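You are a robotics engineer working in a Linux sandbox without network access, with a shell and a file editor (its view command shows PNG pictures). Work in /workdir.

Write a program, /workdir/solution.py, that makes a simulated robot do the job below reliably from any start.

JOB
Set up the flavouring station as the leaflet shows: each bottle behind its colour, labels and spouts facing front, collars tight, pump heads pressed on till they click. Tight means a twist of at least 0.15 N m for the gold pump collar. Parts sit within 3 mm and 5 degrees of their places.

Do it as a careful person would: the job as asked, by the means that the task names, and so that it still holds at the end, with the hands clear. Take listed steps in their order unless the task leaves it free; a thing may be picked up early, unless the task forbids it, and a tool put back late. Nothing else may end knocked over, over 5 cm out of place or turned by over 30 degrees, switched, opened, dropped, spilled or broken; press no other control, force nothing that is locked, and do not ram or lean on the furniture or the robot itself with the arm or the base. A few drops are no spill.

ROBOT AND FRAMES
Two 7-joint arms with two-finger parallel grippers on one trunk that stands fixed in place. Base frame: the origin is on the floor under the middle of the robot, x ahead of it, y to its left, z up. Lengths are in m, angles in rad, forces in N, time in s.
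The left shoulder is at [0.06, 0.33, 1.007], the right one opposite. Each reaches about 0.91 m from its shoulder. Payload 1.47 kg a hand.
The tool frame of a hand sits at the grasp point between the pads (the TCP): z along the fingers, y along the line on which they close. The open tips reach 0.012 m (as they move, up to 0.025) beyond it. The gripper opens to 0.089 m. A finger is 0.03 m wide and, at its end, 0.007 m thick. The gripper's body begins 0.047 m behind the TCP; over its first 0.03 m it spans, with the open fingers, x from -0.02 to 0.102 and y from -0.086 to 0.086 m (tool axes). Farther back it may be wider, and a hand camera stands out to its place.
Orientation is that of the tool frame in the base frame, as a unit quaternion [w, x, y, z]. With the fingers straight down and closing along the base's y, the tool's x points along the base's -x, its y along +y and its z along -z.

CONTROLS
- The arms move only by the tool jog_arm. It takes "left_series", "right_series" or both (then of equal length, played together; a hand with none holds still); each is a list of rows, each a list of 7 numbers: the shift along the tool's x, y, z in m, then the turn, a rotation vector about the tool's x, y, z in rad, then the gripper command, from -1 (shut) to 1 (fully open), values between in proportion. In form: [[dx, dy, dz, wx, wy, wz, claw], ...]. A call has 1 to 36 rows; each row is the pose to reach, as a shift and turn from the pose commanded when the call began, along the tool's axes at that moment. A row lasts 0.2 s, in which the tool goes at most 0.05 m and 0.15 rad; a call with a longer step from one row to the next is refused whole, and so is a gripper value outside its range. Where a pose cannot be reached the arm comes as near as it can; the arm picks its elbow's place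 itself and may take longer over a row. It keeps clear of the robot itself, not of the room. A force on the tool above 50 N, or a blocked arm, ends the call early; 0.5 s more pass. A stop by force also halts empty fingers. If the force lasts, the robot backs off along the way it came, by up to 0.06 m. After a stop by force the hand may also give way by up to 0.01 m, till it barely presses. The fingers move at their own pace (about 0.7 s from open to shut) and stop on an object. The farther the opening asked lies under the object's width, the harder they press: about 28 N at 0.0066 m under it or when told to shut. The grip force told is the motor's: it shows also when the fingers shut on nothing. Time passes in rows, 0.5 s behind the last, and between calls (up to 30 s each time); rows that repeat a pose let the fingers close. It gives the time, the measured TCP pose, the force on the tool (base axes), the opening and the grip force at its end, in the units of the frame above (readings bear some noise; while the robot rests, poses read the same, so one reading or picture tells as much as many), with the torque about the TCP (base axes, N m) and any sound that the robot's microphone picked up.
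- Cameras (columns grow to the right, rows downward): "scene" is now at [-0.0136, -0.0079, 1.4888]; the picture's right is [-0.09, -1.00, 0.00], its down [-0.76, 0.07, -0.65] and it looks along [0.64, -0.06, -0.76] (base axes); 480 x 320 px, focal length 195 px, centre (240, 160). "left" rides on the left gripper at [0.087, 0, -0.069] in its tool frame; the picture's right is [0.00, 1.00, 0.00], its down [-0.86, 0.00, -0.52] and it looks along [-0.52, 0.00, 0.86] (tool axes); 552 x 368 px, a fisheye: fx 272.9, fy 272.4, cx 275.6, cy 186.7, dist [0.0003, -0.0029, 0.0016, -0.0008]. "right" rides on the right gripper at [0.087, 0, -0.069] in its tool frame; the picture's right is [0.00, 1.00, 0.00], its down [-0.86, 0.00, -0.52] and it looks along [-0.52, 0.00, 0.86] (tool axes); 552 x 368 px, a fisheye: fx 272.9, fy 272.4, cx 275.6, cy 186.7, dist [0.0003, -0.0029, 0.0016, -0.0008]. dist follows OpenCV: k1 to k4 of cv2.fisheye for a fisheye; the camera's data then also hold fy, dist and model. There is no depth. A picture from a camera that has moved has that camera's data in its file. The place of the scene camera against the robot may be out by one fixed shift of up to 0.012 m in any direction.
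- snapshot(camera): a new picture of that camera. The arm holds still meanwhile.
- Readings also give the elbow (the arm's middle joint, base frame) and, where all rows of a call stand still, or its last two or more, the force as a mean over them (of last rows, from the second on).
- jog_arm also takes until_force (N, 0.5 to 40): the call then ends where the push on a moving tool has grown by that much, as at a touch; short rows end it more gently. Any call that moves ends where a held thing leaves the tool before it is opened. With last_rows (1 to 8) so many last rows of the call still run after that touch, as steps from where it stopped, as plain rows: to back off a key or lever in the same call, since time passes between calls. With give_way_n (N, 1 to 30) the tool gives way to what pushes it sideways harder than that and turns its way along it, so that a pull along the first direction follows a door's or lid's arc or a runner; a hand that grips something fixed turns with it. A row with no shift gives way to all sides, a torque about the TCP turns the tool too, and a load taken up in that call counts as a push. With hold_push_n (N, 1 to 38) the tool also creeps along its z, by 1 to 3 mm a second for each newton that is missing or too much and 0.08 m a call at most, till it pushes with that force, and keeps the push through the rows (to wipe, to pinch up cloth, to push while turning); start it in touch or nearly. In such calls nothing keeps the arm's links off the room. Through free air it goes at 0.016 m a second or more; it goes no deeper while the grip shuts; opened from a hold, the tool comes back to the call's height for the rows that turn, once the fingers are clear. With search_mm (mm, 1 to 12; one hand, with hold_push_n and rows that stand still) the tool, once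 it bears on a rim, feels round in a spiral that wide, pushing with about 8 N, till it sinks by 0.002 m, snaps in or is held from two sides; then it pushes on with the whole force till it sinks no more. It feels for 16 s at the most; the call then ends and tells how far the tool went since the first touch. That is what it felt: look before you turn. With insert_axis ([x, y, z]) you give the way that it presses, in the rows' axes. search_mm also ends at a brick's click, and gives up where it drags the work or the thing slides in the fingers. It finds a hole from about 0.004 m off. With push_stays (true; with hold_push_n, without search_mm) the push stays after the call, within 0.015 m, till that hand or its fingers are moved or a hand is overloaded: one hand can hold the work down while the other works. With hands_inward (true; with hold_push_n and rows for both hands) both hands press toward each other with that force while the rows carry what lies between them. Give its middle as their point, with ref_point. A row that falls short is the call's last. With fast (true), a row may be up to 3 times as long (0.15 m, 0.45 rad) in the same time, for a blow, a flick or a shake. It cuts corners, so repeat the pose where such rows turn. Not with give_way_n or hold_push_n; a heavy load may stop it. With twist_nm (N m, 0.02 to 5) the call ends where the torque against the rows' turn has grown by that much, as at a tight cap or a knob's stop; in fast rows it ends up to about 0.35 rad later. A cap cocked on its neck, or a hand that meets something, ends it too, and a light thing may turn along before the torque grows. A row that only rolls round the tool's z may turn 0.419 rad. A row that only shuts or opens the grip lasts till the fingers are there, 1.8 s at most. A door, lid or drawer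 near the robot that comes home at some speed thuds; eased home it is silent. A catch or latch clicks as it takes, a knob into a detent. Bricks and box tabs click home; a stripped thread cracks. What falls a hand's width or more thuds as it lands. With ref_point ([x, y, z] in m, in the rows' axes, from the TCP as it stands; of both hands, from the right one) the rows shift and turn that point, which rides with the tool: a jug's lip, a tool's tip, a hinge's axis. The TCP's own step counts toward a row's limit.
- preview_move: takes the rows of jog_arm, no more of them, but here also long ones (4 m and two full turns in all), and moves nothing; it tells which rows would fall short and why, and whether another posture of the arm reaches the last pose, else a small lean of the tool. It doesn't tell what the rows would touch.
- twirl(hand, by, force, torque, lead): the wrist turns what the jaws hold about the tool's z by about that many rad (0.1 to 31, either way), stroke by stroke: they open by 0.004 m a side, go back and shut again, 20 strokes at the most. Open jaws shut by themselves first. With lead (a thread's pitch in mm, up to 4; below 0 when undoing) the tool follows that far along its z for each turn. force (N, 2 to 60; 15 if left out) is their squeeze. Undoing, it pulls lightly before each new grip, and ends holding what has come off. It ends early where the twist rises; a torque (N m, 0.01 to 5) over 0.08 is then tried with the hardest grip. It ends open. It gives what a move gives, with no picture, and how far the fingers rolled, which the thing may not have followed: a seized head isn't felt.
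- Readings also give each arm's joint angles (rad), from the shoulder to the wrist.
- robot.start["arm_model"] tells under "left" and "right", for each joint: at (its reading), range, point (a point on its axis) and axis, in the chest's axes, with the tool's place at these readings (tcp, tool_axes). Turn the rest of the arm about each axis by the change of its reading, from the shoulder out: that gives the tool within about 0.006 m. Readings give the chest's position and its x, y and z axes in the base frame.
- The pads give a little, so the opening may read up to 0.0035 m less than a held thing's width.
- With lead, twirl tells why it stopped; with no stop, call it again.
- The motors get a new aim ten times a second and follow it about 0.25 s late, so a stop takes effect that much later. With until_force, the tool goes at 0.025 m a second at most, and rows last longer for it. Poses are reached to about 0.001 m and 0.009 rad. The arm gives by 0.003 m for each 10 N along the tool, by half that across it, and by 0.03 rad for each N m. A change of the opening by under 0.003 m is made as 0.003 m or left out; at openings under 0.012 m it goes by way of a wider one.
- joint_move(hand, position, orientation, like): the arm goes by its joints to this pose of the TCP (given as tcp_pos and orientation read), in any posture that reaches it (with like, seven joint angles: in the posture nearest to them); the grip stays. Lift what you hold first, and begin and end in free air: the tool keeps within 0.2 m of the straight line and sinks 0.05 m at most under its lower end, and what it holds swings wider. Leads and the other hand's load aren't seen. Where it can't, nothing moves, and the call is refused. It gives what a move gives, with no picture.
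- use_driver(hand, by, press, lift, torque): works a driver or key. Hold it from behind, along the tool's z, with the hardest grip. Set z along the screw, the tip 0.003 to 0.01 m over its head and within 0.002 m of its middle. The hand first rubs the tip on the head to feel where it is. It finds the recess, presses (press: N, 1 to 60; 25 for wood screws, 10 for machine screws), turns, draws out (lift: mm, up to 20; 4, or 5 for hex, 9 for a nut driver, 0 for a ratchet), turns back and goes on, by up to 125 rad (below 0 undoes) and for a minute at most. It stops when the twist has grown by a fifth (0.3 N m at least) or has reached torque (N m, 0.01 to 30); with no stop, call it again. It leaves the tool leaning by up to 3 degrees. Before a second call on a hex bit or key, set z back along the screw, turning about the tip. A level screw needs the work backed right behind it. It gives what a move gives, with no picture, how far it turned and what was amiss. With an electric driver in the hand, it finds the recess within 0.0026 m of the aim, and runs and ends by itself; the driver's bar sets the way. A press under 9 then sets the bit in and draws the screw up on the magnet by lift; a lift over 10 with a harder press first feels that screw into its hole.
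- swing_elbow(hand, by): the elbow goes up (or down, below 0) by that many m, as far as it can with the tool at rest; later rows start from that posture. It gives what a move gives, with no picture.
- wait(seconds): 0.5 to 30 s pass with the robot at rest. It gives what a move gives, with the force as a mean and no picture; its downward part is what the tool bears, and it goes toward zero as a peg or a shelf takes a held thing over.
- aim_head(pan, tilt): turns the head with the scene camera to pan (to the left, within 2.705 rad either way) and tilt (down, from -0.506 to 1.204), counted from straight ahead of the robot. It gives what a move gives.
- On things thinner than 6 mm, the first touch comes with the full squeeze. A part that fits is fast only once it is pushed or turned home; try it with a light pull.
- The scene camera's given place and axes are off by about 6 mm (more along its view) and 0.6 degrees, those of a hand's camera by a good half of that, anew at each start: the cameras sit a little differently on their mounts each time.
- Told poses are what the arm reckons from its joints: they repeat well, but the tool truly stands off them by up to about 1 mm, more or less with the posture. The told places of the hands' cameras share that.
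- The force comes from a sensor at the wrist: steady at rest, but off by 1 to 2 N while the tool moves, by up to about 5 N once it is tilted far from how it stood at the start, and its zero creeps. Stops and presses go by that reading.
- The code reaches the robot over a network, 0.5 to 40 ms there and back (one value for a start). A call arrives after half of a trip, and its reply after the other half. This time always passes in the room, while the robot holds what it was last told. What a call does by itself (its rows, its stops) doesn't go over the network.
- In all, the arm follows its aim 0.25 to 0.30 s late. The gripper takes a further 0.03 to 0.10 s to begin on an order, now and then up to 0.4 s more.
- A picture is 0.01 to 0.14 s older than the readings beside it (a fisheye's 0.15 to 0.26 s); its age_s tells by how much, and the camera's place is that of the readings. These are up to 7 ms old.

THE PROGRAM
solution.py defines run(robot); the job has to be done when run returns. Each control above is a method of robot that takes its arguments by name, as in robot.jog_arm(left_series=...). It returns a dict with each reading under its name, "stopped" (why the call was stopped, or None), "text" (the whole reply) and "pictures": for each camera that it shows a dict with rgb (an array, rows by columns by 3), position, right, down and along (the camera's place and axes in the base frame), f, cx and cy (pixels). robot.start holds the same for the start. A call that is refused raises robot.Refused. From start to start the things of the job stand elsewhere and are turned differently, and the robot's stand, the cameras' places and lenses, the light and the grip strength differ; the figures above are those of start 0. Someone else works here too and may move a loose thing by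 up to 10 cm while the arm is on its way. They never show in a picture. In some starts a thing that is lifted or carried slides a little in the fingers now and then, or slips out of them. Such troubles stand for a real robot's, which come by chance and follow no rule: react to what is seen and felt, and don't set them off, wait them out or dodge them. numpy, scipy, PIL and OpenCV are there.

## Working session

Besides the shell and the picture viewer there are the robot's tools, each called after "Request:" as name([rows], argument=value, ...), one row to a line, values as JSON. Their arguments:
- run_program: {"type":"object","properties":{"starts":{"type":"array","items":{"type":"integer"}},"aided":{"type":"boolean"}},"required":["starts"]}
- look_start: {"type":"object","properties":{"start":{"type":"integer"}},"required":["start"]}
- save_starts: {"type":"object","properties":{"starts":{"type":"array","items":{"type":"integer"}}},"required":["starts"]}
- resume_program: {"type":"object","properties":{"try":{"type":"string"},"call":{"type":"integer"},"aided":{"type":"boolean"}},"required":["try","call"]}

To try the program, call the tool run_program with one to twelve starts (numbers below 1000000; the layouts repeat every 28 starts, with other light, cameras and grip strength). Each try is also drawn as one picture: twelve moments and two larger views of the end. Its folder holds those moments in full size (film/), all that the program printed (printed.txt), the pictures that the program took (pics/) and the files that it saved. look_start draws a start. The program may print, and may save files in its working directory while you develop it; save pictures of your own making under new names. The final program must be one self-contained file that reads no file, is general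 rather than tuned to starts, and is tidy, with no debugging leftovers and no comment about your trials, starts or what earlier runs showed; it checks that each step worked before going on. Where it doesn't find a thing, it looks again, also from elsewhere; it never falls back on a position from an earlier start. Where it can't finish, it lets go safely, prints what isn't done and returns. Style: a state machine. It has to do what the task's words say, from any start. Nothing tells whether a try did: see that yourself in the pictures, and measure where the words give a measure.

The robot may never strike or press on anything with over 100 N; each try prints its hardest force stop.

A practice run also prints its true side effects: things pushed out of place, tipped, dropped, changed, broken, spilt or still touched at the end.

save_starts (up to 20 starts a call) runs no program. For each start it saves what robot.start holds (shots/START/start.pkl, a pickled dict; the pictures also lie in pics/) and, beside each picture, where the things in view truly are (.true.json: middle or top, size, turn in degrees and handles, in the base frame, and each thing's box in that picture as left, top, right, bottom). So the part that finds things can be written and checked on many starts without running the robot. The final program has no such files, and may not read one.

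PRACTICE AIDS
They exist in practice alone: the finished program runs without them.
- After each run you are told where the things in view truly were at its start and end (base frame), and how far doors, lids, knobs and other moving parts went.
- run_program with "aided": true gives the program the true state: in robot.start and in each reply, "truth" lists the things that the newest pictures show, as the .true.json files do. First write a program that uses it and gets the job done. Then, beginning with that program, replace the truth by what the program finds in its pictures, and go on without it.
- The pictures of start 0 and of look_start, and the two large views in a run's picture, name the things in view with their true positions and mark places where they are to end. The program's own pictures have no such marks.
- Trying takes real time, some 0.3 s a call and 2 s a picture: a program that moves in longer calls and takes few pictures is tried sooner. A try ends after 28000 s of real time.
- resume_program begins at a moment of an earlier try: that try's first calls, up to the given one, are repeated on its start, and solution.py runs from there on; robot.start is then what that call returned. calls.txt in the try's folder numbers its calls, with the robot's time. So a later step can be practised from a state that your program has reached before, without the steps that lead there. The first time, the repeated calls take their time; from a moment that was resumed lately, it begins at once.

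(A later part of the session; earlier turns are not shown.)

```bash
            idle = self.twist(axis)
            angles = np.linspace(0, high - low, int((high - low) / (6 * DEG)) + 2)[1:]
            stop = arm.play([shifted(about(axis, -angle) @ start, -(0.8 * MM + THREAD_PITCH * angle / (2 * np.pi)) * UP)
                             for angle in angles], twist_nm=0.2)
            turned += high - np.arctan2(*ahead(arm.tool)[1::-1])
            if stop:
                for _ in range(8):
                    if self.twist(axis) - idle > 0.22:
                        arm.play([about(axis, 3 * DEG) @ arm.aim] * 2)
                        return self.release
                    arm.play([about(axis, -1 * DEG) @ arm.aim] * 3)
        raise Trouble("the collar does not get tight")

    def press(self):
        """Presses the head on, harder and harder, till it clicks."""
        arm = self.arm
        for force in (12, 18, 24, 30, 36):
            arm.play([arm.aim] * 6, hold_push_n=force, insert_axis=(-arm.aim[2, :3]).tolist())
            if arm.heard:
                arm.play([shifted(arm.aim, 2 * MM * UP)] * 2)
                return self.release
        raise Trouble("the head does not click")

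    def release(self):
        arm, kind = self.arm, self.part.kind
        arm.fingers(kind.opening * MM)
        self.in_hand = None
        self.done.append(self.step)
        self.loose.remove(self.part)
        tool = shifted(arm.aim, max(kind.standoff[1], 50) * MM * UP)
        arm.go(tool, shifted(tool, -kind.standoff[0] * MM * ahead(tool)), pace=0.03)
        arm.view()
        return self.choose

    def finish(self):
        self.park()
        return None


def run(robot):
    Station(robot).run()
EOF
cat > hooks.py <<'EOF'


# ======== development hooks (not part of the final program)
import pickle as _pk, time as _tm, traceback as _tb
np.set_printoptions(precision=1, suppress=True, linewidth=220)
_LOG = open('log.txt', 'w'); _PICS = []; _ST = {'state': '', 'truth': [], 'clock': 0, 'n': 0}
_print = print
def _log(*a): _print(*a, file=_LOG, flush=True)
def print(*a): _print('%.0f' % _ST['clock'], *a); _log('!!', *a)
class _Proxy:
    def __init__(s, r): s._r = r; s.start = r.start; s.Refused = r.Refused
    def __getattr__(s, k):
        def call(**kw):
            r = getattr(s._r, k)(**kw); _ST['n'] += 1; _ST['clock'] = r.get('clock', _ST['clock'])
            if k == 'snapshot':
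                _ST['truth'] = r.get('truth') or []; S = _ST['S']; arm = S.arms[kw['camera'] == 'right']
                p = dict(r['pictures'][kw['camera']]); p.update(tag=_ST['state'], cam=kw['camera'], truth=r.get('truth'), tcp=arm.tool[:3, 3], R=arm.tool[:3, :3], opening=arm.opening,
                    told=arm.mount_told, mount=arm.mount, stand=S.stand, in_hand=S.in_hand, done=[STEPS.index(d) for d in S.done], loose=[(q.kind.name, q.frame) for q in S.loose], part=S.part and (S.part.kind.name, S.part.frame))
                p['rgb'] = cv2.imencode('.png', p['rgb'])[1]; _PICS.append(p); _log('  #%d pic %d' % (_ST['n'], len(_PICS) - 1))
            else:
                h = kw.get('hand') or ('left' if 'left_series' in kw else 'right')
                _log('  #%d %.1f %s %s n=%d %s' % (_ST['n'], _ST['clock'], k[:4], h[0], len(kw.get(h + '_series', [])), {a: b for a, b in kw.items() if a in ('until_force', 'twist_nm', 'hold_push_n', 'search_mm')} or ''),
                     np.array(r[h + '_tcp_pos']) * 1e3, 'F', np.array(r[h + '_wrist_force']), 'Tz %.2f' % r[h + '_ft_torque'][2], 'op %.1f' % (r[h + '_opening'] * 1e3), 'J', np.array(r[h + '_joint angles']), (r['stopped'] or '')[:110], r.get('heard') or '')
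            return r
        return call
_NAMES = {'drip pan': 'drip pan', 'grate': 'grate', 'orange bottle': 'caramel', 'green bottle': 'mint', 'red bottle': 'cherry', 'blue bottle': 'blueberry', 'pump': 'tube', 'collar': 'collar', 'head': 'head', 'stand': 'syrup stand'}
def _cmp(name, solids, F):
    P = carry(F, np.vstack([s.points for s in solids])); L = np.vstack([s.points for s in solids]); c = carry(F, (L.min(0) + L.max(0)) / 2)
    T = [t for t in _ST['truth'] if _NAMES[name] in t['name']]
    if not T: return '-'
    t = min(T, key=lambda t: np.linalg.norm(c - t['centre']))
    return '%s dyaw %.1f tilt %.1f/%s' % ((c - t['centre']) * 1e3, (heading(F) / DEG - t['yaw'] - 90 + 180) % 360 - 180, lean(F) / DEG, t['tilt'])
def _wrap(name):
    f = getattr(Station, name)
    def g(s, *a):
        old = _ST['state']; _ST['state'] = name; t = _tm.process_time()
        if not a: _log(name.upper(), s.step and (s.step[0].name, s.step[1]))
        if name == 'see_hold': h0 = s.in_hand; _log('  hold before', _cmp(s.part.kind.name, s.part.kind.solids, a[0].tool @ h0))
        try: r = f(s, *a)
        finally: _ST['state'] = old
        if name in ('calibrate', 'see_stand'): _log('  stand', _cmp('stand', STAND, s.stand), *([np.r_[unscrew(q.mount_error)[:3] * 1e3, unscrew(q.mount_error)[3:] / DEG] for q in s.arms] if not a else []))
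        if name == 'see_stand' or name == 'see_hold':
            if s.in_hand is not None: _log('  hold', _cmp(s.part.kind.name, s.part.kind.solids, a[0].tool @ s.in_hand))
        if name == 'see_stem': _log('  stem', (s.target - s.seat(s.step))[:3, 3] * 1e3, _cmp('pump', PUMP.solids, shifted(s.seat((PUMP, s.step[1])), (s.target - s.seat(s.step))[:3, 3])))
        if name == 'locate': _log('  part', s.part.kind.name, _cmp(s.part.kind.name, s.part.kind.solids, s.part.frame), s.arm.name, 'tilt %.0f yaw %.0f' % (np.arccos(-s.grip[2, 2]) / DEG, np.arctan2(*ahead(s.grip)[1::-1]) / DEG))
        if name == 'insert': _log('  height %.1f' % (s.height() * 1e3))
        if name == 'release': _log('  placed', s.done[-1][0].name, _cmp(s.done[-1][0].name, s.done[-1][0].solids, s.seat(s.done[-1])))
        if _tm.process_time() - t > 3: _log('  cpu', name, round(_tm.process_time() - t, 1))
        return r
    g.__name__ = name; setattr(Station, name, g)
for _n in 'find_stand calibrate choose locate grasp bring insert tighten press release finish see_stand see_hold see_stem verify recover inspect give_up'.split():
    if hasattr(Station, _n): _wrap(_n)
_fit = fit
def fit(view, solids, *a, **k):
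    r = _fit(view, solids, *a, **k)
    if _ST['state'] in ('see_stand', 'see_hold', 'see_stem', 'locate', 'verify', 'inspect'): _log('  share %.2f' % r[0])
    return r
def run(robot):
    S = _ST['S'] = Station(_Proxy(robot))
    try: S.run()
    except Exception: _log(_tb.format_exc()); _print(_tb.format_exc()[-600:])
    finally: _pk.dump(_PICS, open('pics.pkl', 'wb')); _print('done', len(S.done), 'of', len(STEPS), 'clock', _ST['clock'])
EOF
cat > mk.sh <<'EOF'
#!/bin/sh
cd /workdir && ./build.sh && cat sol.py hooks.py > solution.py && python3 -c "import solution"
EOF
chmod +x mk.sh && ./mk.sh && python3 -c "
import pickle; st=pickle.load(open('shots/0/start.pkl','rb')); print([k for k in st if 'left' not in k and 'right' not in k])"
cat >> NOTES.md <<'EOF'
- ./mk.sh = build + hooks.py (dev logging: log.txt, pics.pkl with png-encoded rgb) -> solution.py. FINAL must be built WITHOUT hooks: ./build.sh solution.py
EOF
```

```text
['stopped', 'text', 'clock', 'chest position', 'chest axes', 'head pan, tilt', 'pictures', 'arm_model']
```

Request:
run_program(starts=[0,7,12], aided=true)

```text
start 0: the program ran to its end; ended at 188 s after 83 calls; force stops 0; side effects: none; picture: runs/011_start0/film.png
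truly, at the start (base frame, m): oak syrup stand middle [0.64, -0.095, 0.773], turned -90.0 degrees; square caramel bottle middle [0.617, 0.324, 0.816], turned -90.0 degrees; square mint bottle middle [0.617, 0.248, 0.816], turned -90.0 degrees; square cherry bottle middle [0.617, 0.172, 0.816], turned -90.0 degrees; square blueberry bottle middle [0.617, 0.096, 0.816], turned -90.0 degrees; dip tube pump middle [0.625, -0.295, 0.829], turned -90.0 degrees; dip tube pump middle [0.625, -0.365, 0.829], turned -90.0 degrees; dip tube pump middle [0.625, -0.435, 0.829], turned -90.0 degrees; dip tube pump middle [0.625, -0.505, 0.829], turned -90.0 degrees; black drip pan middle [0.555, -0.4, 0.762], turned -90.0 degrees; steel drip grate middle [0.477, -0.4, 0.773], turned -90.0 degrees; gold pump collar middle [0.545, 0.324, 0.764], turned -90.0 degrees; gold pump collar middle [0.545, 0.248, 0.764], turned -90.0 degrees; gold pump collar middle [0.545, 0.172, 0.764], turned -90.0 degrees; gold pump collar middle [0.545, 0.096, 0.764], turned -90.0 degrees; black pump head middle [0.478, 0.324, 0.765], turned -90.0 degrees
truly, at the end (base frame, m): oak syrup stand middle [0.64, -0.095, 0.773], turned -90.0 degrees; square caramel bottle middle [0.678, 0.004, 0.824], turned -90.0 degrees; square mint bottle middle [0.617, 0.248, 0.816], turned -90.0 degrees; square cherry bottle middle [0.617, 0.172, 0.816], turned -90.0 degrees; square blueberry bottle middle [0.617, 0.096, 0.816], turned -90.0 degrees; dip tube pump middle [0.625, -0.295, 0.829], turned -90.0 degrees; dip tube pump middle [0.625, -0.365, 0.829], turned -90.0 degrees; dip tube pump middle [0.625, -0.435, 0.829], turned -90.0 degrees; dip tube pump middle [0.625, -0.505, 0.829], turned -90.0 degrees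; black drip pan middle [0.609, -0.095, 0.77], turned -90.0 degrees; steel drip grate middle [0.609, -0.096, 0.778], turned -90.0 degrees; gold pump collar middle [0.545, 0.324, 0.764], turned -90.0 degrees; gold pump collar middle [0.545, 0.248, 0.764], turned -90.0 degrees; gold pump collar middle [0.545, 0.172, 0.764], turned -90.0 degrees; gold pump collar middle [0.545, 0.096, 0.764], turned -90.0 degrees; black pump head middle [0.478, 0.324, 0.765], turned -90.0 degrees
188 grasp: the right hand did not arrive (out of reach)
done 3 of 18 clock 188.4

start 7: the program ran to its end; ended at 141 s after 61 calls; force stops 0; side effects: ss grate is still touched; picture: runs/011_start7/film.png
truly, at the start (base frame, m): oak syrup stand middle [0.74, 0.005, 0.773], turned -90.0 degrees; square caramel bottle middle [0.714, 0.423, 0.816], turned -92.0 degrees; square mint bottle middle [0.712, 0.347, 0.816], turned -92.0 degrees; square cherry bottle middle [0.709, 0.272, 0.816], turned -92.0 degrees; square blueberry bottle middle [0.706, 0.196, 0.816], turned -92.0 degrees; dip tube pump middle [0.725, -0.195, 0.829], turned -90.0 degrees; dip tube pump middle [0.725, -0.265, 0.829], turned -90.0 degrees; dip tube pump middle [0.725, -0.335, 0.829], turned -90.0 degrees; dip tube pump middle [0.725, -0.405, 0.829], turned -90.0 degrees; black drip pan middle [0.655, -0.3, 0.762], turned -90.0 degrees; steel drip grate middle [0.538, -0.224, 0.768], turned 85.0 degrees; gold pump collar middle [0.642, 0.426, 0.764], turned -92.0 degrees; gold pump collar middle [0.64, 0.35, 0.764], turned -92.0 degrees; gold pump collar middle [0.637, 0.274, 0.764], turned -92.0 degrees; gold pump collar middle [0.634, 0.198, 0.764], turned -92.0 degrees; black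 pump head middle [0.575, 0.428, 0.765], turned -92.0 degrees
truly, at the end (base frame, m): oak syrup stand middle [0.742, 0.005, 0.773], turned -91.0 degrees; square caramel bottle middle [0.714, 0.423, 0.816], turned -92.0 degrees; square mint bottle middle [0.712, 0.347, 0.816], turned -92.0 degrees; square cherry bottle middle [0.709, 0.272, 0.816], turned -92.0 degrees; square blueberry bottle middle [0.706, 0.196, 0.816], turned -92.0 degrees; dip tube pump middle [0.725, -0.195, 0.829], turned -90.0 degrees; dip tube pump middle [0.725, -0.265, 0.829], turned -90.0 degrees; dip tube pump middle [0.725, -0.335, 0.829], turned -90.0 degrees; black drip pan middle [0.71, 0.005, 0.77], turned -91.0 degrees; steel drip grate middle [0.712, 0.006, 0.79], turned 89.0 degrees; gold pump collar middle [0.642, 0.426, 0.764], turned -92.0 degrees; gold pump collar middle [0.64, 0.35, 0.764], turned -92.0 degrees; gold pump collar middle [0.637, 0.274, 0.764], turned -92.0 degrees; gold pump collar middle [0.634, 0.198, 0.764], turned -92.0 degrees; black pump head middle [0.575, 0.428, 0.765], turned -92.0 degrees; black pump head middle [0.572, 0.352, 0.765], turned -92.0 degrees
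141 insert: the grate catches 10.5 mm above its place
done 1 of 18 clock 141.0

start 12: the program ran to its end; ended at 97 s after 40 calls; force stops 0; side effects: ss pan is still touched; picture: runs/011_start12/film.png
truly, at the start (base frame, m): oak syrup stand middle [0.74, 0.105, 0.773], turned -90.0 degrees; square caramel bottle middle [0.711, 0.528, 0.816], turned -89.0 degrees; square mint bottle middle [0.712, 0.452, 0.816], turned -89.0 degrees; square cherry bottle middle [0.713, 0.376, 0.816], turned -89.0 degrees; square blueberry bottle middle [0.714, 0.3, 0.816], turned -89.0 degrees; dip tube pump middle [0.718, -0.144, 0.829], turned -90.0 degrees; dip tube pump middle [0.718, -0.214, 0.829], turned -90.0 degrees; dip tube pump middle [0.718, -0.284, 0.829], turned -90.0 degrees; dip tube pump middle [0.718, -0.354, 0.829], turned -90.0 degrees; black drip pan middle [0.648, -0.249, 0.762], turned -90.0 degrees; steel drip grate middle [0.537, -0.221, 0.774], turned 80.0 degrees; gold pump collar middle [0.639, 0.527, 0.764], turned -89.0 degrees; gold pump collar middle [0.64, 0.451, 0.764], turned -89.0 degrees; gold pump collar middle [0.641, 0.375, 0.764], turned -89.0 degrees; gold pump collar middle [0.642, 0.299, 0.764], turned -89.0 degrees; black pump head middle [0.571, 0.526, 0.765], turned -89.0 degrees
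truly, at the end (base frame, m): oak syrup stand middle [0.74, 0.105, 0.773], turned -90.0 degrees; square caramel bottle middle [0.711, 0.528, 0.816], turned -89.0 degrees; square mint bottle middle [0.712, 0.452, 0.816], turned -89.0 degrees; square cherry bottle middle [0.713, 0.376, 0.816], turned -89.0 degrees; square blueberry bottle middle [0.714, 0.3, 0.816], turned -89.0 degrees; dip tube pump middle [0.718, -0.144, 0.829], turned -90.0 degrees; dip tube pump middle [0.718, -0.214, 0.829], turned -90.0 degrees; black drip pan middle [0.709, 0.104, 0.776], turned -90.0 degrees; steel drip grate middle [0.537, -0.221, 0.774], turned 80.0 degrees; gold pump collar middle [0.639, 0.527, 0.764], turned -89.0 degrees; gold pump collar middle [0.64, 0.451, 0.764], turned -89.0 degrees; gold pump collar middle [0.641, 0.375, 0.764], turned -89.0 degrees; gold pump collar middle [0.642, 0.299, 0.764], turned -89.0 degrees; black pump head middle [0.571, 0.526, 0.765], turned -89.0 degrees; black pump head middle [0.572, 0.45, 0.765], turned -89.0 degrees; black pump head middle [0.573, 0.374, 0.765], turned -89.0 degrees
97 insert: the drip pan catches 6.1 mm above its place
done 0 of 18 clock 96.6
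```

```bash
cd /workdir; ls; wc -l src/*; cat src/p6_job.py
```

```text
build.sh
dev.py
exp1.py
hooks.py
lib0.py
lib1.py
log.txt
mk.sh
pics
runs
shots
sol.py
solution.py
src
start0
t1.py
t2.py
t3.py
t4.py
t5.py
t6.py
t7.py
tools.py
v
  125 src/p1_geometry.py
   88 src/p2_shapes.py
  244 src/p3_vision.py
  143 src/p4_arm.py
   97 src/p5_plan.py
  349 src/p6_job.py
 1046 total


# ---------------------------------------------------------------- the job

TABLE_GUESS = 0.75
STEPS = [(PAN, None), (GRATE, None), *((BOTTLES[colour], colour) for colour in POCKETS),
         *((kind, colour) for kind in (PUMP, COLLAR, HEAD) for colour in POCKETS)]
ZONES = [(-60, 300), (-60, -300), (-190, 0), (-190, 300), (-190, -300)]


@dataclass(eq=False)
class Part:
    kind: Kind
    frame: np.ndarray


class Station:
    """The state machine. Each state is a method that gives the next state."""

    def __init__(self, robot):
        self.robot = robot
        self.arms = [Arm(robot, name) for name in ("left", "right")]
        self.stand = None
        self.loose = []          # parts that have been seen waiting
        self.done = []           # steps that are finished
        self.part = None         # the part being worked on
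        self.in_hand = None      # its pose in the tool frame while it is held
        self.setbacks = 0

    def run(self):
        state = self.find_stand
        while state:
            try:
                state = state()
            except (Trouble, self.robot.Refused) as trouble:
                print(f"{state.__name__}: {trouble}")
                state = None

    # -- what is where

    @property
    def step(self):
        return next((step for step in STEPS if step not in self.done), None)

    def seat(self, step):
        kind, colour = step
        sunk = {COLLAR: THREAD_LENGTH, HEAD: HEAD_TRAVEL}.get(kind, 0) * (step in self.done)
        return self.stand @ pose((kind.seat[0] * MM, POCKETS.get(colour, 0) * MM, kind.seat[1] * MM - sunk))

    def scene(self, *but):
        """The solids that are known, with their poses, but for the parts and steps given."""
        return ([(STAND, self.stand)] + [(step[0].solids, self.seat(step)) for step in self.done if step not in but]
                + [(part.kind.solids, part.frame) for part in self.loose if part not in but])

    def travel(self, goal, opening=None):
        """Takes the working hand, and what it holds, over everything to a pose."""
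        arm, held = self.arm, self.in_hand is not None
        body = [(finger_shape(round(max(arm.asked, opening or 0, arm.opening), 3)) + HAND_BODY, np.eye(4))]
        body += [(self.part.kind.solids, self.in_hand)] if held else []
        obstacles = cloud(self.scene(self.part) if held else self.scene())
        arm.go(*route(arm.aim, goal, cloud(body), obstacles, self.stand[2, 3] + 0.03), opening=opening,
               pace=0.035 if held else 0.045)

    def take_arm(self, arm):
        if arm is not self.arm:
            self.park()
            self.arm = arm

    def park(self):
        if distance(self.arm.aim, self.arm.home) > 0.01:
            self.travel(self.arm.home, FULL_OPENING)
        if np.abs(self.arm.joints[::2]).max() > 1.3:
            self.arm.unwind(self.arm.home)

    def recognise(self, view, kind, frame, radius, others):
        """Settles a waiting part near a pose; gives how sure that is, and the pose."""
        turns = np.arange(-4, 4.1, 1 if kind in (PAN, GRATE) else 4) * DEG if kind.yaws else [0]
        middle = np.multiply(kind.pinch, MM) * UP
        if kind is GRATE:
            frame = sweep(view, kind.afar, frame, radius, 2 * MM, turns, others)[1]
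            frame = sweep(view, kind.solids, frame, 8 * MM, MM, turns, others)[1]
            spread = (3, 3, 5, 3, 8, 3)
            frame = fit(view, kind.solids, frame, spread, others, middle=middle)[1]
            return max((fit(view, kind.solids, frame @ pose((0, bars * 8 * MM, 0)), spread, others, (2, 2, 2), middle)
                        for bars in range(-2, 3)), key=lambda result: result[0])
        frame = sweep(view, kind.solids, frame, radius, 2 * MM, turns, others)[1]
        return fit(view, kind.solids, frame, (3, 3, 0.5, 0.1, 0.1, 4 if kind.yaws else 0.01), others, middle=middle)

    def spot(self, view, kind, centre, radius):
        """Notes the parts of a kind that a picture shows round a point."""
        wanted = sum(step[0] is kind and step not in self.done for step in STEPS)
        centre = np.r_[centre[:2], self.stand[2, 3] + kind.rests * MM]
        yaws = ((-15, 15) if kind is GRATE else (0,)) if kind.yaws else ()
        found = [self.recognise(view, kind, frame, 4 * MM, [])
                 for frame in search(view, kind.afar or kind.solids, centre, radius, yaws, wanted + 3)]
        for share, frame in sorted(found, key=lambda result: -result[0]):
            known = [part for part in self.loose if part.kind is kind]
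            if share > 0.6 and len(known) < wanted and all(distance(frame, part.frame) > 0.022 for part in known):
                self.loose.append(Part(kind, frame))

    def survey(self, zone, kinds):
        centre = carry(self.stand, np.r_[zone, 0] * MM)
        self.take_arm(self.arms[0 if centre[1] > 0 else 1])
        yaw = np.arctan2(*(centre - self.arm.shoulder)[1::-1]) / 2
        self.travel(self.arm.facing(centre, yaw, (45 if zone[0] > -100 else 35) * DEG, 0.34), FULL_OPENING)
        view = self.arm.view()
        for kind in kinds:
            self.spot(view, kind, centre, 0.21)

    def see_stand(self, view):
        others = self.scene(self.part)[1:] + ([(self.part.kind.solids, view.tool @ self.in_hand)] if self.in_hand is not None else [])
        share, frame = fit(view, STAND, self.stand, (2, 2, 0.5, 0.02, 0.02, 1), others)
        if share < 0.55:
            raise Trouble("the stand is not where it was")
        self.stand = pose(frame[:3, 3], turn(z=heading(frame)))

    # -- states

    def find_stand(self):
        for arm in self.arms:
            arm.go(shifted(arm.aim, max(1.1 - arm.aim[2, 3], 0) * UP))
            arm.unwind(arm.home)
        for x, y, side in ((0.68, 0, 0), (0.68, 0, 1), (0.62, 0.25, 0), (0.62, -0.25, 1)):
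            self.arm = arm = self.arms[side]
            centre = np.array([x, y, TABLE_GUESS])
            arm.go(arm.facing(centre, -arm.side * 20 * DEG, 45 * DEG, 0.38))
            view = arm.view()
            found = [fit(view, STAND, frame, (8, 8, 15, 0.1, 0.1, 4), reaches=(8, 5, 3, 2))
                     for frame in search(view, STAND, centre, 0.2, (0,), 3)]
            share, frame = max(found, key=lambda result: result[0], default=(0, None))
            if share > 0.6:
                self.stand = pose(frame[:3, 3], turn(z=heading(frame)))
                return self.calibrate
            arm.go(arm.home)
        raise Trouble("the stand is nowhere to be seen")

    def calibrate(self):
        """Finds how the cameras sit on the hands, from the fingers and from the stand seen from several sides."""
        shots = []
        for arm in sorted(self.arms, key=lambda arm: arm is not self.arm):
            self.take_arm(arm)
            pictures = []
            for yaw, tilt in ((-5, 50), (25, 40), (55, 45)):
                arm.go(arm.facing(carry(self.stand, (-0.02, 0, 0.02)), -arm.side * yaw * DEG, tilt * DEG, 0.3))
                pictures.append(arm.snapshot())
            arm.mount_error = fit_fingers([arm.view(picture).with_fingers() for picture in pictures], arm.mount)
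            shots += [(self.arms.index(arm), arm.view(picture)) for picture in pictures]
        sights = []
        for number, (side, view) in enumerate(shots):
            def seen(x, side=side, view=view):
                return inverse(view.camera @ screw(x[6 * side:6 * side + 6]))

            def stand(x, seen=seen, first=16 + 3 * number):
                return seen(x) @ shifted(self.stand @ screw([*x[12:15], 0, 0, x[15]]), x[first:first + 3])
            sights += [(view, STAND, stand, []),
                       (view.with_fingers(), finger_shape(view.opening), lambda x, seen=seen, view=view: seen(x) @ view.tool, [])]
        spread = ([3 * MM] * 3 + [0.35 * DEG] * 3) * 2 + [10 * MM] * 3 + [2 * DEG] + [0.5 * MM] * 3 * len(shots)
        x, shares = refine(sights, spread, (10, 7, 5, 3, 2, 2))
        if np.median(shares) < 0.6:
            raise Trouble("the cameras' pictures do not agree")
        for side, arm in enumerate(self.arms):
            arm.mount_error = arm.mount_error @ screw(x[6 * side:6 * side + 6])
        self.stand = self.stand @ screw([*x[12:15], 0, 0, x[15]])
        for kinds in sorted((list(BOTTLES.values()), [PUMP]), key=lambda kinds: -kinds[0].zone[1] * self.arm.side):
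            self.survey(kinds[0].zone, kinds)
        return self.choose

    def choose(self):
        """Picks the part for the next step of the leaflet, looking round for it if need be."""
        if self.step is None:
            return self.finish
        kind = self.step[0]
        for zone in [kind.zone, *ZONES, None]:
            parts = [part for part in self.loose if part.kind is kind]
            if parts:
                self.part = max(parts, key=lambda part: part.frame[1, 3])
                return self.locate
            if zone:
                self.survey(zone, [kind])
        raise Trouble(f"no {kind.name} is to be seen")

    def locate(self):
        """Chooses a grip and has a close look at the part from just above it."""
        part, kind = self.part, self.part.kind
        if not kind.yaws:
            part.frame = pose(part.frame[:3, 3])
        arm, self.grip, self.put = choose_grip(self.arms, kind, part.frame, self.seat(self.step), cloud(self.scene(part)))
        self.take_arm(arm)
        tool = part.frame @ self.grip
        self.travel(shifted(tool, (kind.standoff[1] * UP - kind.standoff[0] * ahead(tool)) * MM),
                    FULL_OPENING if kind is PAN else kind.opening * MM)
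        view = arm.view()
        share, frame = self.recognise(view, kind, part.frame, 10 * MM, self.scene(part))
        if share < 0.55:
            print(f"the {kind.name} is not where it was")
            self.loose.remove(part)
            self.spot(view, kind, part.frame[:3, 3], 0.12)
            return self.choose
        part.frame = frame
        return self.grasp

    def grasp(self):
        arm, kind = self.arm, self.part.kind
        tool = self.part.frame @ self.grip
        top = cloud([(kind.solids, self.part.frame)])[:, 2].max() - carry(self.part.frame, np.multiply(kind.pinch, MM))[2]
        above = shifted(tool, (top + 6 * MM) * UP)
        arm.go(shifted(above, max(arm.aim[2, 3] - above[2, 3], 0) / 2 * UP), above, opening=kind.opening * MM)
        arm.settle(above)
        if arm.feel(tool[:3, 3] - above[:3, 3], 6, 4 * MM) and arm.tool[2, 3] > tool[2, 3] + 3 * MM:
            raise Trouble(f"the fingers met something on the way to the {kind.name}")
        arm.fingers(SHUT)
        self.check_hold()
        self.in_hand = inverse(arm.tool) @ self.part.frame
        centred = self.in_hand[:3, 3] - carry(self.in_hand, np.multiply(kind.pinch, MM))[1] * np.array([0, 1, 0])
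        self.in_hand = pose(centred, self.grip[:3, :3].T)
        if not kind.yaws:
            self.in_hand = self.in_hand @ pose(axes=self.grip[:3, :3] @ self.put[:3, :3].T)
        arm.go(shifted(arm.aim, (55 if kind is PUMP else 20) * MM * UP), pace=0.015)
        self.check_hold()
        return self.bring

    def check_hold(self):
        kind = self.part.kind
        if not max(kind.width - 3.5, 1) < self.arm.opening / MM < kind.width + 3:
            raise Trouble(f"the fingers do not hold the {kind.name}")

    def over_seat(self, back, up):
        return shifted(self.seat(self.step), self.stand[:3, :3] @ (-back, 0, up)) @ inverse(self.in_hand)

    def bring(self):
        """Carries the part to the stand and looks at both."""
        arm, kind = self.arm, self.part.kind
        up = (kind.mouth + (25 if kind in (PAN, GRATE) else 14)) * MM
        self.travel(self.over_seat((75 if kind in (PAN, GRATE) else 100 if kind.held else 60) * MM, up))
        self.check_hold()
        view = arm.view()
        self.see_stand(view)
        if kind.held:
            self.see_hold(view)
        self.target = self.seat(self.step)
        if kind in (COLLAR, HEAD):
            arm.go(self.over_seat(36 * MM, up), pace=0.025)
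            self.see_stem(arm.view())
        return self.insert

    def see_hold(self, view):
        kind, middle = self.part.kind, np.multiply(self.part.kind.pinch, MM)
        grip = view.tool @ self.in_hand
        upright = pose(grip[:3, 3], turn(z=np.arctan2(*ahead(view.tool)[1::-1])))
        spread = {PAN: (0.2, 2, 1, 2, 0.2, 0.2), GRATE: (1, 1, 1, 1, 3, 2), HEAD: (1, 0.3, 1, 0.3, 2, 2)}.get(kind, (1, 0.3, 1, 0.3, 2, 0.01))
        share, frame = fit(view, kind.held, grip if kind.yaws else upright, spread, reaches=(6, 4, 3, 2), middle=middle)
        if share > 0.5:
            self.in_hand = inverse(view.tool) @ (frame if kind.yaws else frame @ pose(axes=upright[:3, :3].T @ grip[:3, :3]))

    def see_stem(self, view):
        step = (PUMP, self.step[1])
        pump = self.seat(step)
        others = self.scene(step, self.part) + [(self.part.kind.solids, view.tool @ self.in_hand)]
        share, frame = fit(view, PUMP.solids, pump, (1, 1, 0.3, 0.1, 0.1, 0.01), others, middle=(0, 0, 0.13))
        if share > 0.5:
            self.target = shifted(self.target, (frame[:3, 3] - pump[:3, 3]) * (1, 1, 0))

    def height(self):
        """How far the held part is above its place."""
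        return (self.arm.tool @ self.in_hand)[2, 3] - self.target[2, 3]

    def insert(self):
        """Lowers the part into its place, trying round about if it catches."""
        arm, kind = self.arm, self.part.kind
        seated = self.target @ inverse(self.in_hand)
        start = (kind.mouth + 4) * MM
        above = shifted(seated, start * UP)
        arm.go(shifted(above, max(arm.aim[2, 3] - above[2, 3], 0) * UP), above, pace=0.025)
        arm.settle(above)
        self.check_hold()
        if kind.mouth > 20:
            blocked = arm.feel(-(start - 8 * MM) * UP, 4, 3 * MM)
        if kind.mouth <= 20 or not blocked:
            arm.feel(-(self.height() + 4 * MM) * UP, 4, 1.5 * MM)
        if self.height() > (1.8 if kind is HEAD else 3) * MM:
            raise Trouble(f"the {kind.name} catches {self.height() / MM:.1f} mm above its place")
        return {COLLAR: self.tighten, HEAD: self.press}.get(kind, self.release)

    def twist(self, axis):
        """The torque on the hand about the upright through a point."""
        return (self.arm.torque + np.cross(self.arm.tool[:3, 3] - axis, self.arm.force))[2]

    def tighten(self):
        """Screws the collar down stroke by stroke till it is tight."""
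        arm = self.arm
        rest = pose((arm.tool @ self.in_hand)[:3, 3])
        axis = rest[:3, 3]
        own = [step for step in self.done if step[1] == self.step[1]]
        tilt, low, high = choose_stroke(arm, shifted(rest, -THREAD_LENGTH * UP), cloud(self.scene(self.part, *own)))
        opening, turned = COLLAR.opening * MM, 0
        self.in_hand = None
        arm.fingers(opening)
        while turned < 5 * 2 * np.pi:
            sunk = min(THREAD_PITCH * turned / (2 * np.pi), THREAD_LENGTH)
            start = shifted(rest, -sunk * UP) @ grip_pose(COLLAR, high, tilt)
            yaw = np.arctan2(*ahead(arm.aim)[1::-1])
            back = [about(axis, angle) @ arm.aim for angle in np.linspace(0, high - yaw, int(abs(high - yaw) / 0.14) + 2)[1:]]
            arm.play([arm.aim] + back, [opening] * (len(back) + 1))
            if turned == 0:
                arm.go(start)
            arm.play([start] * 2, [opening, SHUT])
            self.check_hold()
            idle = self.twist(axis)
            angles = np.linspace(0, high - low, int((high - low) / (6 * DEG)) + 2)[1:]
            stop = arm.play([shifted(about(axis, -angle) @ start, -(0.8 * MM + THREAD_PITCH * angle / (2 * np.pi)) * UP)
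                             for angle in angles], twist_nm=0.2)
            turned += high - np.arctan2(*ahead(arm.tool)[1::-1])
            if stop:
                for _ in range(8):
                    if self.twist(axis) - idle > 0.22:
                        arm.play([about(axis, 3 * DEG) @ arm.aim] * 2)
                        return self.release
                    arm.play([about(axis, -1 * DEG) @ arm.aim] * 3)
        raise Trouble("the collar does not get tight")

    def press(self):
        """Presses the head on, harder and harder, till it clicks."""
        arm = self.arm
        for force in (12, 18, 24, 30, 36):
            arm.play([arm.aim] * 6, hold_push_n=force, insert_axis=(-arm.aim[2, :3]).tolist())
            if arm.heard:
                arm.play([shifted(arm.aim, 2 * MM * UP)] * 2)
                return self.release
        raise Trouble("the head does not click")

    def release(self):
        arm, kind = self.arm, self.part.kind
        arm.fingers(kind.opening * MM)
        self.in_hand = None
        self.done.append(self.step)
        self.loose.remove(self.part)
        tool = shifted(arm.aim, max(kind.standoff[1], 50) * MM * UP)
        arm.go(tool, shifted(tool, -kind.standoff[0] * MM * ahead(tool)), pace=0.03)
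        arm.view()
        return self.choose

    def finish(self):
        self.park()
        return None


def run(robot):
    Station(robot).run()
```

```bash
cd /workdir; cat src/p4_arm.py src/p5_plan.py; cat hooks.py
```

```text
# ---------------------------------------------------------------- moving

FULL_OPENING = 0.0888
SHUT = 0.0
MOST_ROWS = 36


class Trouble(Exception):
    """Something did not go as planned."""


def tool_axes(yaw, tilt):
    """Fingers leaning from straight down toward the yaw, with the camera above them."""
    return turn(z=yaw) @ turn(y=-tilt) @ np.diag([1.0, -1.0, -1.0])


def ahead(tool):
    """The level direction in which a tool leans."""
    return np.cross(UP, tool[:3, 1])


def between(start, goal, shares):
    swing = Rotation.from_matrix(goal[:3, :3] @ start[:3, :3].T).as_rotvec()
    return [pose(start[:3, 3] + share * (goal[:3, 3] - start[:3, 3]), turn(*share * swing) @ start[:3, :3])
            for share in shares]


def about(point, angle):
    """The turn about the upright through a point."""
    return pose(point) @ pose(axes=turn(z=angle)) @ pose(-np.asarray(point))


class Arm:
    def __init__(self, robot, name):
        self.robot, self.name = robot, name
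        self.side = 1 if name == "left" else -1
        self.shoulder = np.array(robot.start["arm_model"][name]["point"][0]) + robot.start["chest position"]
        self.home = pose([0.40, self.side * 0.48, 1.08], tool_axes(0, 25 * DEG))
        self.read(robot.start)
        self.aim, self.asked = self.tool, FULL_OPENING
        self.mounts_told = []
        self.mount_error = np.eye(4)
        self.note_mount(robot.start["pictures"][name])

    def read(self, reply):
        w, x, y, z = reply[f"{self.name}_orientation"]
        self.tool = pose(reply[f"{self.name}_tcp_pos"], Rotation.from_quat([x, y, z, w]).as_matrix())
        self.opening = reply[f"{self.name}_opening"]
        self.force = np.array(reply[f"{self.name}_wrist_force"])
        self.torque = np.array(reply[f"{self.name}_ft_torque"])
        self.joints = np.array(reply[f"{self.name}_joint angles"])
        self.heard = str(reply.get("heard") or "")

    def note_mount(self, picture):
        self.mounts_told.append(unscrew(inverse(self.tool) @ camera_pose(picture)))
        self.mount_told = screw(np.median(self.mounts_told, axis=0))

    @property
    def mount(self):
        return self.mount_told @ self.mount_error

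    def snapshot(self):
        picture = self.robot.snapshot(camera=self.name)["pictures"][self.name]
        self.note_mount(picture)
        return picture

    def view(self, picture=None):
        return View(picture or self.snapshot(), self.mount_told, self.mount, round(self.opening, 4))

    def facing(self, target, yaw, tilt, distance):
        """The tool pose from which the camera looks at a point."""
        axes = tool_axes(yaw, tilt)
        return pose(target - axes @ carry(self.mount, [0, 0, distance]), axes)

    def slack(self, tool):
        """How much reach is left at a pose."""
        wrist = tool[:3, 3] - 0.2468 * tool[:3, 2] - self.shoulder
        along = wrist @ tool[:3, 2]
        across = np.sqrt(max(wrist @ wrist - along ** 2, 0))
        return min(0.649 - np.hypot(along, across - 0.076), np.linalg.norm(wrist) - 0.26)

    def play(self, frames, openings=None, **options):
        """Runs rows of tool poses and openings; gives the reason if they were cut short."""
        openings = openings or [self.asked] * len(frames)
        for first in range(0, len(frames), MOST_ROWS):
            chunk = list(zip(frames, openings))[first:first + MOST_ROWS]
            rows = [[*map(float, unscrew(inverse(self.aim) @ frame)), min(2 * opening / FULL_OPENING - 1, 1)]
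                    for frame, opening in chunk]
            reply = self.robot.jog_arm(**{f"{self.name}_series": rows}, **options)
            self.read(reply)
            self.aim, self.asked = chunk[-1]
            astray = np.linalg.norm(self.aim[:3, 3] - self.tool[:3, 3]) > 15 * MM
            if reply["stopped"] or astray or "hold_push_n" in options:
                self.aim = self.tool
            if reply["stopped"]:
                return reply["stopped"]
        return None

    def path(self, goals, pace):
        frames, start = [], self.aim
        for goal in goals:
            move = unscrew(inverse(start) @ goal)
            count = int(1.3 * max(np.linalg.norm(move[:3]) / pace, np.linalg.norm(move[3:]) / 0.14)) + 1
            even = np.arange(1, count + 1) / count
            frames += between(start, goal, even - 0.3 * np.sin(2 * np.pi * even) / (2 * np.pi)) + [goal]
            start = goal
        return frames

    def go(self, *goals, opening=None, pace=0.045):
        """Moves through free air by way of the goals."""
        frames = self.path(goals, pace) + [goals[-1]]
        stop = self.play(frames, [self.asked if opening is None else opening] * len(frames))
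        miss = unscrew(inverse(goals[-1]) @ self.tool)
        if stop or np.linalg.norm(miss[:3]) > 4 * MM or np.linalg.norm(miss[3:]) > 2 * DEG:
            self.aim = self.tool
            raise Trouble(f"the {self.name} hand did not arrive ({stop or 'out of reach'})")

    def settle(self, goal):
        """Moves the last fractions of a millimetre, by the readings."""
        for _ in range(2):
            miss = unscrew(inverse(self.tool) @ goal)
            if np.linalg.norm(miss[:3]) < 0.45 * MM and np.linalg.norm(miss[3:]) < 0.2 * DEG:
                return
            self.aim = self.tool
            self.play([goal] * 2)

    def feel(self, way, force, step=2 * MM):
        """Moves along a way till it meets something; tells whether it did."""
        count = int(np.linalg.norm(way) / step) + 1
        frames = between(self.aim, shifted(self.aim, way), np.arange(1, count + 1) / count)
        return self.play(frames, until_force=force) is not None

    def fingers(self, opening):
        return self.play([self.aim] * 2, [opening] * 2)

    def unwind(self, goal):
        """Goes to a pose high in free air, in the posture that has the most play in its joints."""
        x, y, z, w = map(float, Rotation.from_matrix(goal[:3, :3]).as_quat())
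        self.read(self.robot.joint_move(hand=self.name, position=goal[:3, 3].tolist(), orientation=[w, x, y, z],
                                        like=[0, -0.3, 0, 2.0, 0, 1.3, 0]))
        self.aim = goal


# ---------------------------------------------------------------- planning

TILTS = np.arange(15, 56, 5) * DEG
YAWS = np.arange(-75, 76, 5) * DEG


def cloud(scene):
    return np.vstack([carry(frame, solid.points[::2]) for solids, frame in scene for solid in solids])


def grip_pose(kind, yaw, tilt):
    """The tool's pose in the frame of the part that it grips."""
    axes = tool_axes(yaw, tilt)
    return pose(np.multiply(kind.pinch, MM) - axes @ [-0.015, 0, finger_tip(kind.width * MM)], axes)


def room(tool, opening, obstacles):
    """How near the hand comes to the obstacle points."""
    points = carry(inverse(tool), obstacles)
    return min(solid.gap(points) for solid in finger_shape(opening) + HAND_BODY)


def strain(arm, kind, tool, obstacles):
    """The cost of a tool pose: little reach left, little room round the hand, or a wrist turned far aside."""
    slack = min(arm.slack(tool), arm.slack(shifted(tool, 0.08 * UP))) / MM
    if slack < 0:
        return 1e4 - slack
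    gap = room(tool, kind.opening * MM, obstacles) / MM
    natural = unit((tool[:3, 3] - arm.shoulder) * (1, 1, 0))
    return max(35 - slack, 0) ** 2 / 20 + max(8 - gap, 0) ** 2 + 10 * (1 - natural @ ahead(tool))


def near(obstacles, frame, kind):
    """Those obstacle points that a hand at a part could meet."""
    point = carry(frame, np.multiply(kind.pinch, MM))
    keep = (np.linalg.norm(obstacles - point, axis=1) < 0.24) & (obstacles[:, 2] > point[2] + 2 * MM)
    return np.vstack([obstacles[keep], point - UP])


def choose_grip(arms, kind, frame, seat, obstacles):
    """Chooses the arm, the tool's pose at the part, and its pose with the part in its place."""
    ends = [(end, near(obstacles, end, kind)) for end in (frame, seat)]
    yaws = np.multiply(kind.yaws, DEG) if kind.yaws else YAWS
    options = []
    for arm in arms:
        for tilt in TILTS:
            grips = [grip_pose(kind, yaw, tilt) for yaw in yaws]
            costs = np.array([[strain(arm, kind, end @ grip, points) for grip in grips] for end, points in ends])
            take, put = (costs.sum(0).argmin(),) * 2 if kind.yaws else costs.argmin(1)
            cost = costs[0, take] + costs[1, put] + ((tilt / DEG - kind.tilt) / 8) ** 2
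            options.append((cost, arm, grips[take], grips[put]))
    cost, *choice = min(options, key=lambda option: option[0])
    if cost > 1e4:
        raise Trouble(f"no arm reaches both the {kind.name} and its place")
    return choice


def choose_stroke(arm, collar, obstacles):
    """The tilt and the widest span of yaws through which the hand can turn a collar."""
    points = near(obstacles, collar, COLLAR)
    options = []
    for tilt in TILTS:
        tools = [collar @ grip_pose(COLLAR, yaw, tilt) for yaw in YAWS]
        margins = [min(arm.slack(tool) / 4, room(tool, COLLAR.opening * MM, points)) for tool in tools]
        for low in range(len(YAWS)):
            for high in range(low + 4, min(low + 21, len(YAWS))):
                margin = min(margins[low:high + 1])
                options.append((min(margin, 4 * MM) / MM * 20 + high - low + min(margin, 0.01) * 100, tilt, YAWS[low], YAWS[high]))
    return max(options)[1:]


def route(start, goal, body, obstacles, floor):
    """The lowest of a few ways from one tool pose to another: up, across and down.
    The body is given as points in the tool frame."""
    cell, origin = 5 * MM, np.array([0.0, -1.0])
    heights = np.full((240, 400), floor, np.float32)

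    def cells(points):
        return tuple(np.clip((points[:, :2] - origin) / cell, 0, np.subtract(heights.shape, 1)).astype(int).T)
    np.maximum.at(heights, cells(obstacles), obstacles[:, 2])
    heights = cv2.dilate(heights, cv2.getStructuringElement(cv2.MORPH_ELLIPSE, (7, 7)))
    (x0, y0, z0), (x1, y1, z1) = start[:3, 3], goal[:3, 3]
    options = []
    for lane in (None, min(x0, x1), min(x0, x1) - 0.06):
        corners = [] if lane is None else [pose((lane, y0, z0), start[:3, :3]), pose((lane, y1, z1), goal[:3, :3])]
        stops = [start, *corners, goal]
        height, length = max(z0, z1), 0
        for a, b in zip(stops, stops[1:]):
            length += distance(a, b)
            for frame in between(a, b, np.linspace(0, 1, int(distance(a, b) / 0.015) + 3)):
                points = carry(frame, body)
                height = max(height, frame[2, 3] + (heights[cells(points)] - points[:, 2]).max() + 12 * MM)
        options.append((height + 0.15 * length, [shifted(stop, (height - stop[2, 3]) * UP) for stop in stops]))
    stops = [start] + min(options, key=lambda option: option[0])[1] + [goal]
    return [b for a, b in zip(stops, stops[1:-1]) if distance(a, b) > 2 * MM and distance(b, goal) > 2 * MM] + [goal]


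# ======== development hooks (not part of the final program)
import pickle as _pk, time as _tm, traceback as _tb
np.set_printoptions(precision=1, suppress=True, linewidth=220)
_LOG = open('log.txt', 'w'); _PICS = []; _ST = {'state': '', 'truth': [], 'clock': 0, 'n': 0}
_print = print
def _log(*a): _print(*a, file=_LOG, flush=True)
def print(*a): _print('%.0f' % _ST['clock'], *a); _log('!!', *a)
class _Proxy:
    def __init__(s, r): s._r = r; s.start = r.start; s.Refused = r.Refused
    def __getattr__(s, k):
        def call(**kw):
            r = getattr(s._r, k)(**kw); _ST['n'] += 1; _ST['clock'] = r.get('clock', _ST['clock'])
            if k == 'snapshot':
                _ST['truth'] = r.get('truth') or []; S = _ST['S']; arm = S.arms[kw['camera'] == 'right']
                p = dict(r['pictures'][kw['camera']]); p.update(tag=_ST['state'], cam=kw['camera'], truth=r.get('truth'), tcp=arm.tool[:3, 3], R=arm.tool[:3, :3], opening=arm.opening,
                    told=arm.mount_told, mount=arm.mount, stand=S.stand, in_hand=S.in_hand, done=[STEPS.index(d) for d in S.done], loose=[(q.kind.name, q.frame) for q in S.loose], part=S.part and (S.part.kind.name, S.part.frame))
                p['rgb'] = cv2.imencode('.png', p['rgb'])[1]; _PICS.append(p); _log('  #%d pic %d' % (_ST['n'], len(_PICS) - 1))
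            else:
                h = kw.get('hand') or ('left' if 'left_series' in kw else 'right')
                _log('  #%d %.1f %s %s n=%d %s' % (_ST['n'], _ST['clock'], k[:4], h[0], len(kw.get(h + '_series', [])), {a: b for a, b in kw.items() if a in ('until_force', 'twist_nm', 'hold_push_n', 'search_mm')} or ''),
                     np.array(r[h + '_tcp_pos']) * 1e3, 'F', np.array(r[h + '_wrist_force']), 'Tz %.2f' % r[h + '_ft_torque'][2], 'op %.1f' % (r[h + '_opening'] * 1e3), 'J', np.array(r[h + '_joint angles']), (r['stopped'] or '')[:110], r.get('heard') or '')
            return r
        return call
_NAMES = {'drip pan': 'drip pan', 'grate': 'grate', 'orange bottle': 'caramel', 'green bottle': 'mint', 'red bottle': 'cherry', 'blue bottle': 'blueberry', 'pump': 'tube', 'collar': 'collar', 'head': 'head', 'stand': 'syrup stand'}
def _cmp(name, solids, F):
    P = carry(F, np.vstack([s.points for s in solids])); L = np.vstack([s.points for s in solids]); c = carry(F, (L.min(0) + L.max(0)) / 2)
    T = [t for t in _ST['truth'] if _NAMES[name] in t['name']]
    if not T: return '-'
    t = min(T, key=lambda t: np.linalg.norm(c - t['centre']))
    return '%s dyaw %.1f tilt %.1f/%s' % ((c - t['centre']) * 1e3, (heading(F) / DEG - t['yaw'] - 90 + 180) % 360 - 180, lean(F) / DEG, t['tilt'])
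def _wrap(name):
    f = getattr(Station, name)
    def g(s, *a):
        old = _ST['state']; _ST['state'] = name; t = _tm.process_time()
        if not a: _log(name.upper(), s.step and (s.step[0].name, s.step[1]))
        if name == 'see_hold': h0 = s.in_hand; _log('  hold before', _cmp(s.part.kind.name, s.part.kind.solids, a[0].tool @ h0))
        try: r = f(s, *a)
        finally: _ST['state'] = old
        if name in ('calibrate', 'see_stand'): _log('  stand', _cmp('stand', STAND, s.stand), *([np.r_[unscrew(q.mount_error)[:3] * 1e3, unscrew(q.mount_error)[3:] / DEG] for q in s.arms] if not a else []))
        if name == 'see_stand' or name == 'see_hold':
            if s.in_hand is not None: _log('  hold', _cmp(s.part.kind.name, s.part.kind.solids, a[0].tool @ s.in_hand))
        if name == 'see_stem': _log('  stem', (s.target - s.seat(s.step))[:3, 3] * 1e3, _cmp('pump', PUMP.solids, shifted(s.seat((PUMP, s.step[1])), (s.target - s.seat(s.step))[:3, 3])))
        if name == 'locate': _log('  part', s.part.kind.name, _cmp(s.part.kind.name, s.part.kind.solids, s.part.frame), s.arm.name, 'tilt %.0f yaw %.0f' % (np.arccos(-s.grip[2, 2]) / DEG, np.arctan2(*ahead(s.grip)[1::-1]) / DEG))
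        if name == 'insert': _log('  height %.1f' % (s.height() * 1e3))
        if name == 'release': _log('  placed', s.done[-1][0].name, _cmp(s.done[-1][0].name, s.done[-1][0].solids, s.seat(s.done[-1])))
        if _tm.process_time() - t > 3: _log('  cpu', name, round(_tm.process_time() - t, 1))
        return r
    g.__name__ = name; setattr(Station, name, g)
for _n in 'find_stand calibrate choose locate grasp bring insert tighten press release finish see_stand see_hold see_stem verify recover inspect give_up'.split():
    if hasattr(Station, _n): _wrap(_n)
_fit = fit
def fit(view, solids, *a, **k):
    r = _fit(view, solids, *a, **k)
    if _ST['state'] in ('see_stand', 'see_hold', 'see_stem', 'locate', 'verify', 'inspect'): _log('  share %.2f' % r[0])
    return r
def run(robot):
    S = _ST['S'] = Station(_Proxy(robot))
    try: S.run()
    except Exception: _log(_tb.format_exc()); _print(_tb.format_exc()[-600:])
    finally: _pk.dump(_PICS, open('pics.pkl', 'wb')); _print('done', len(S.done), 'of', len(STEPS), 'clock', _ST['clock'])
```

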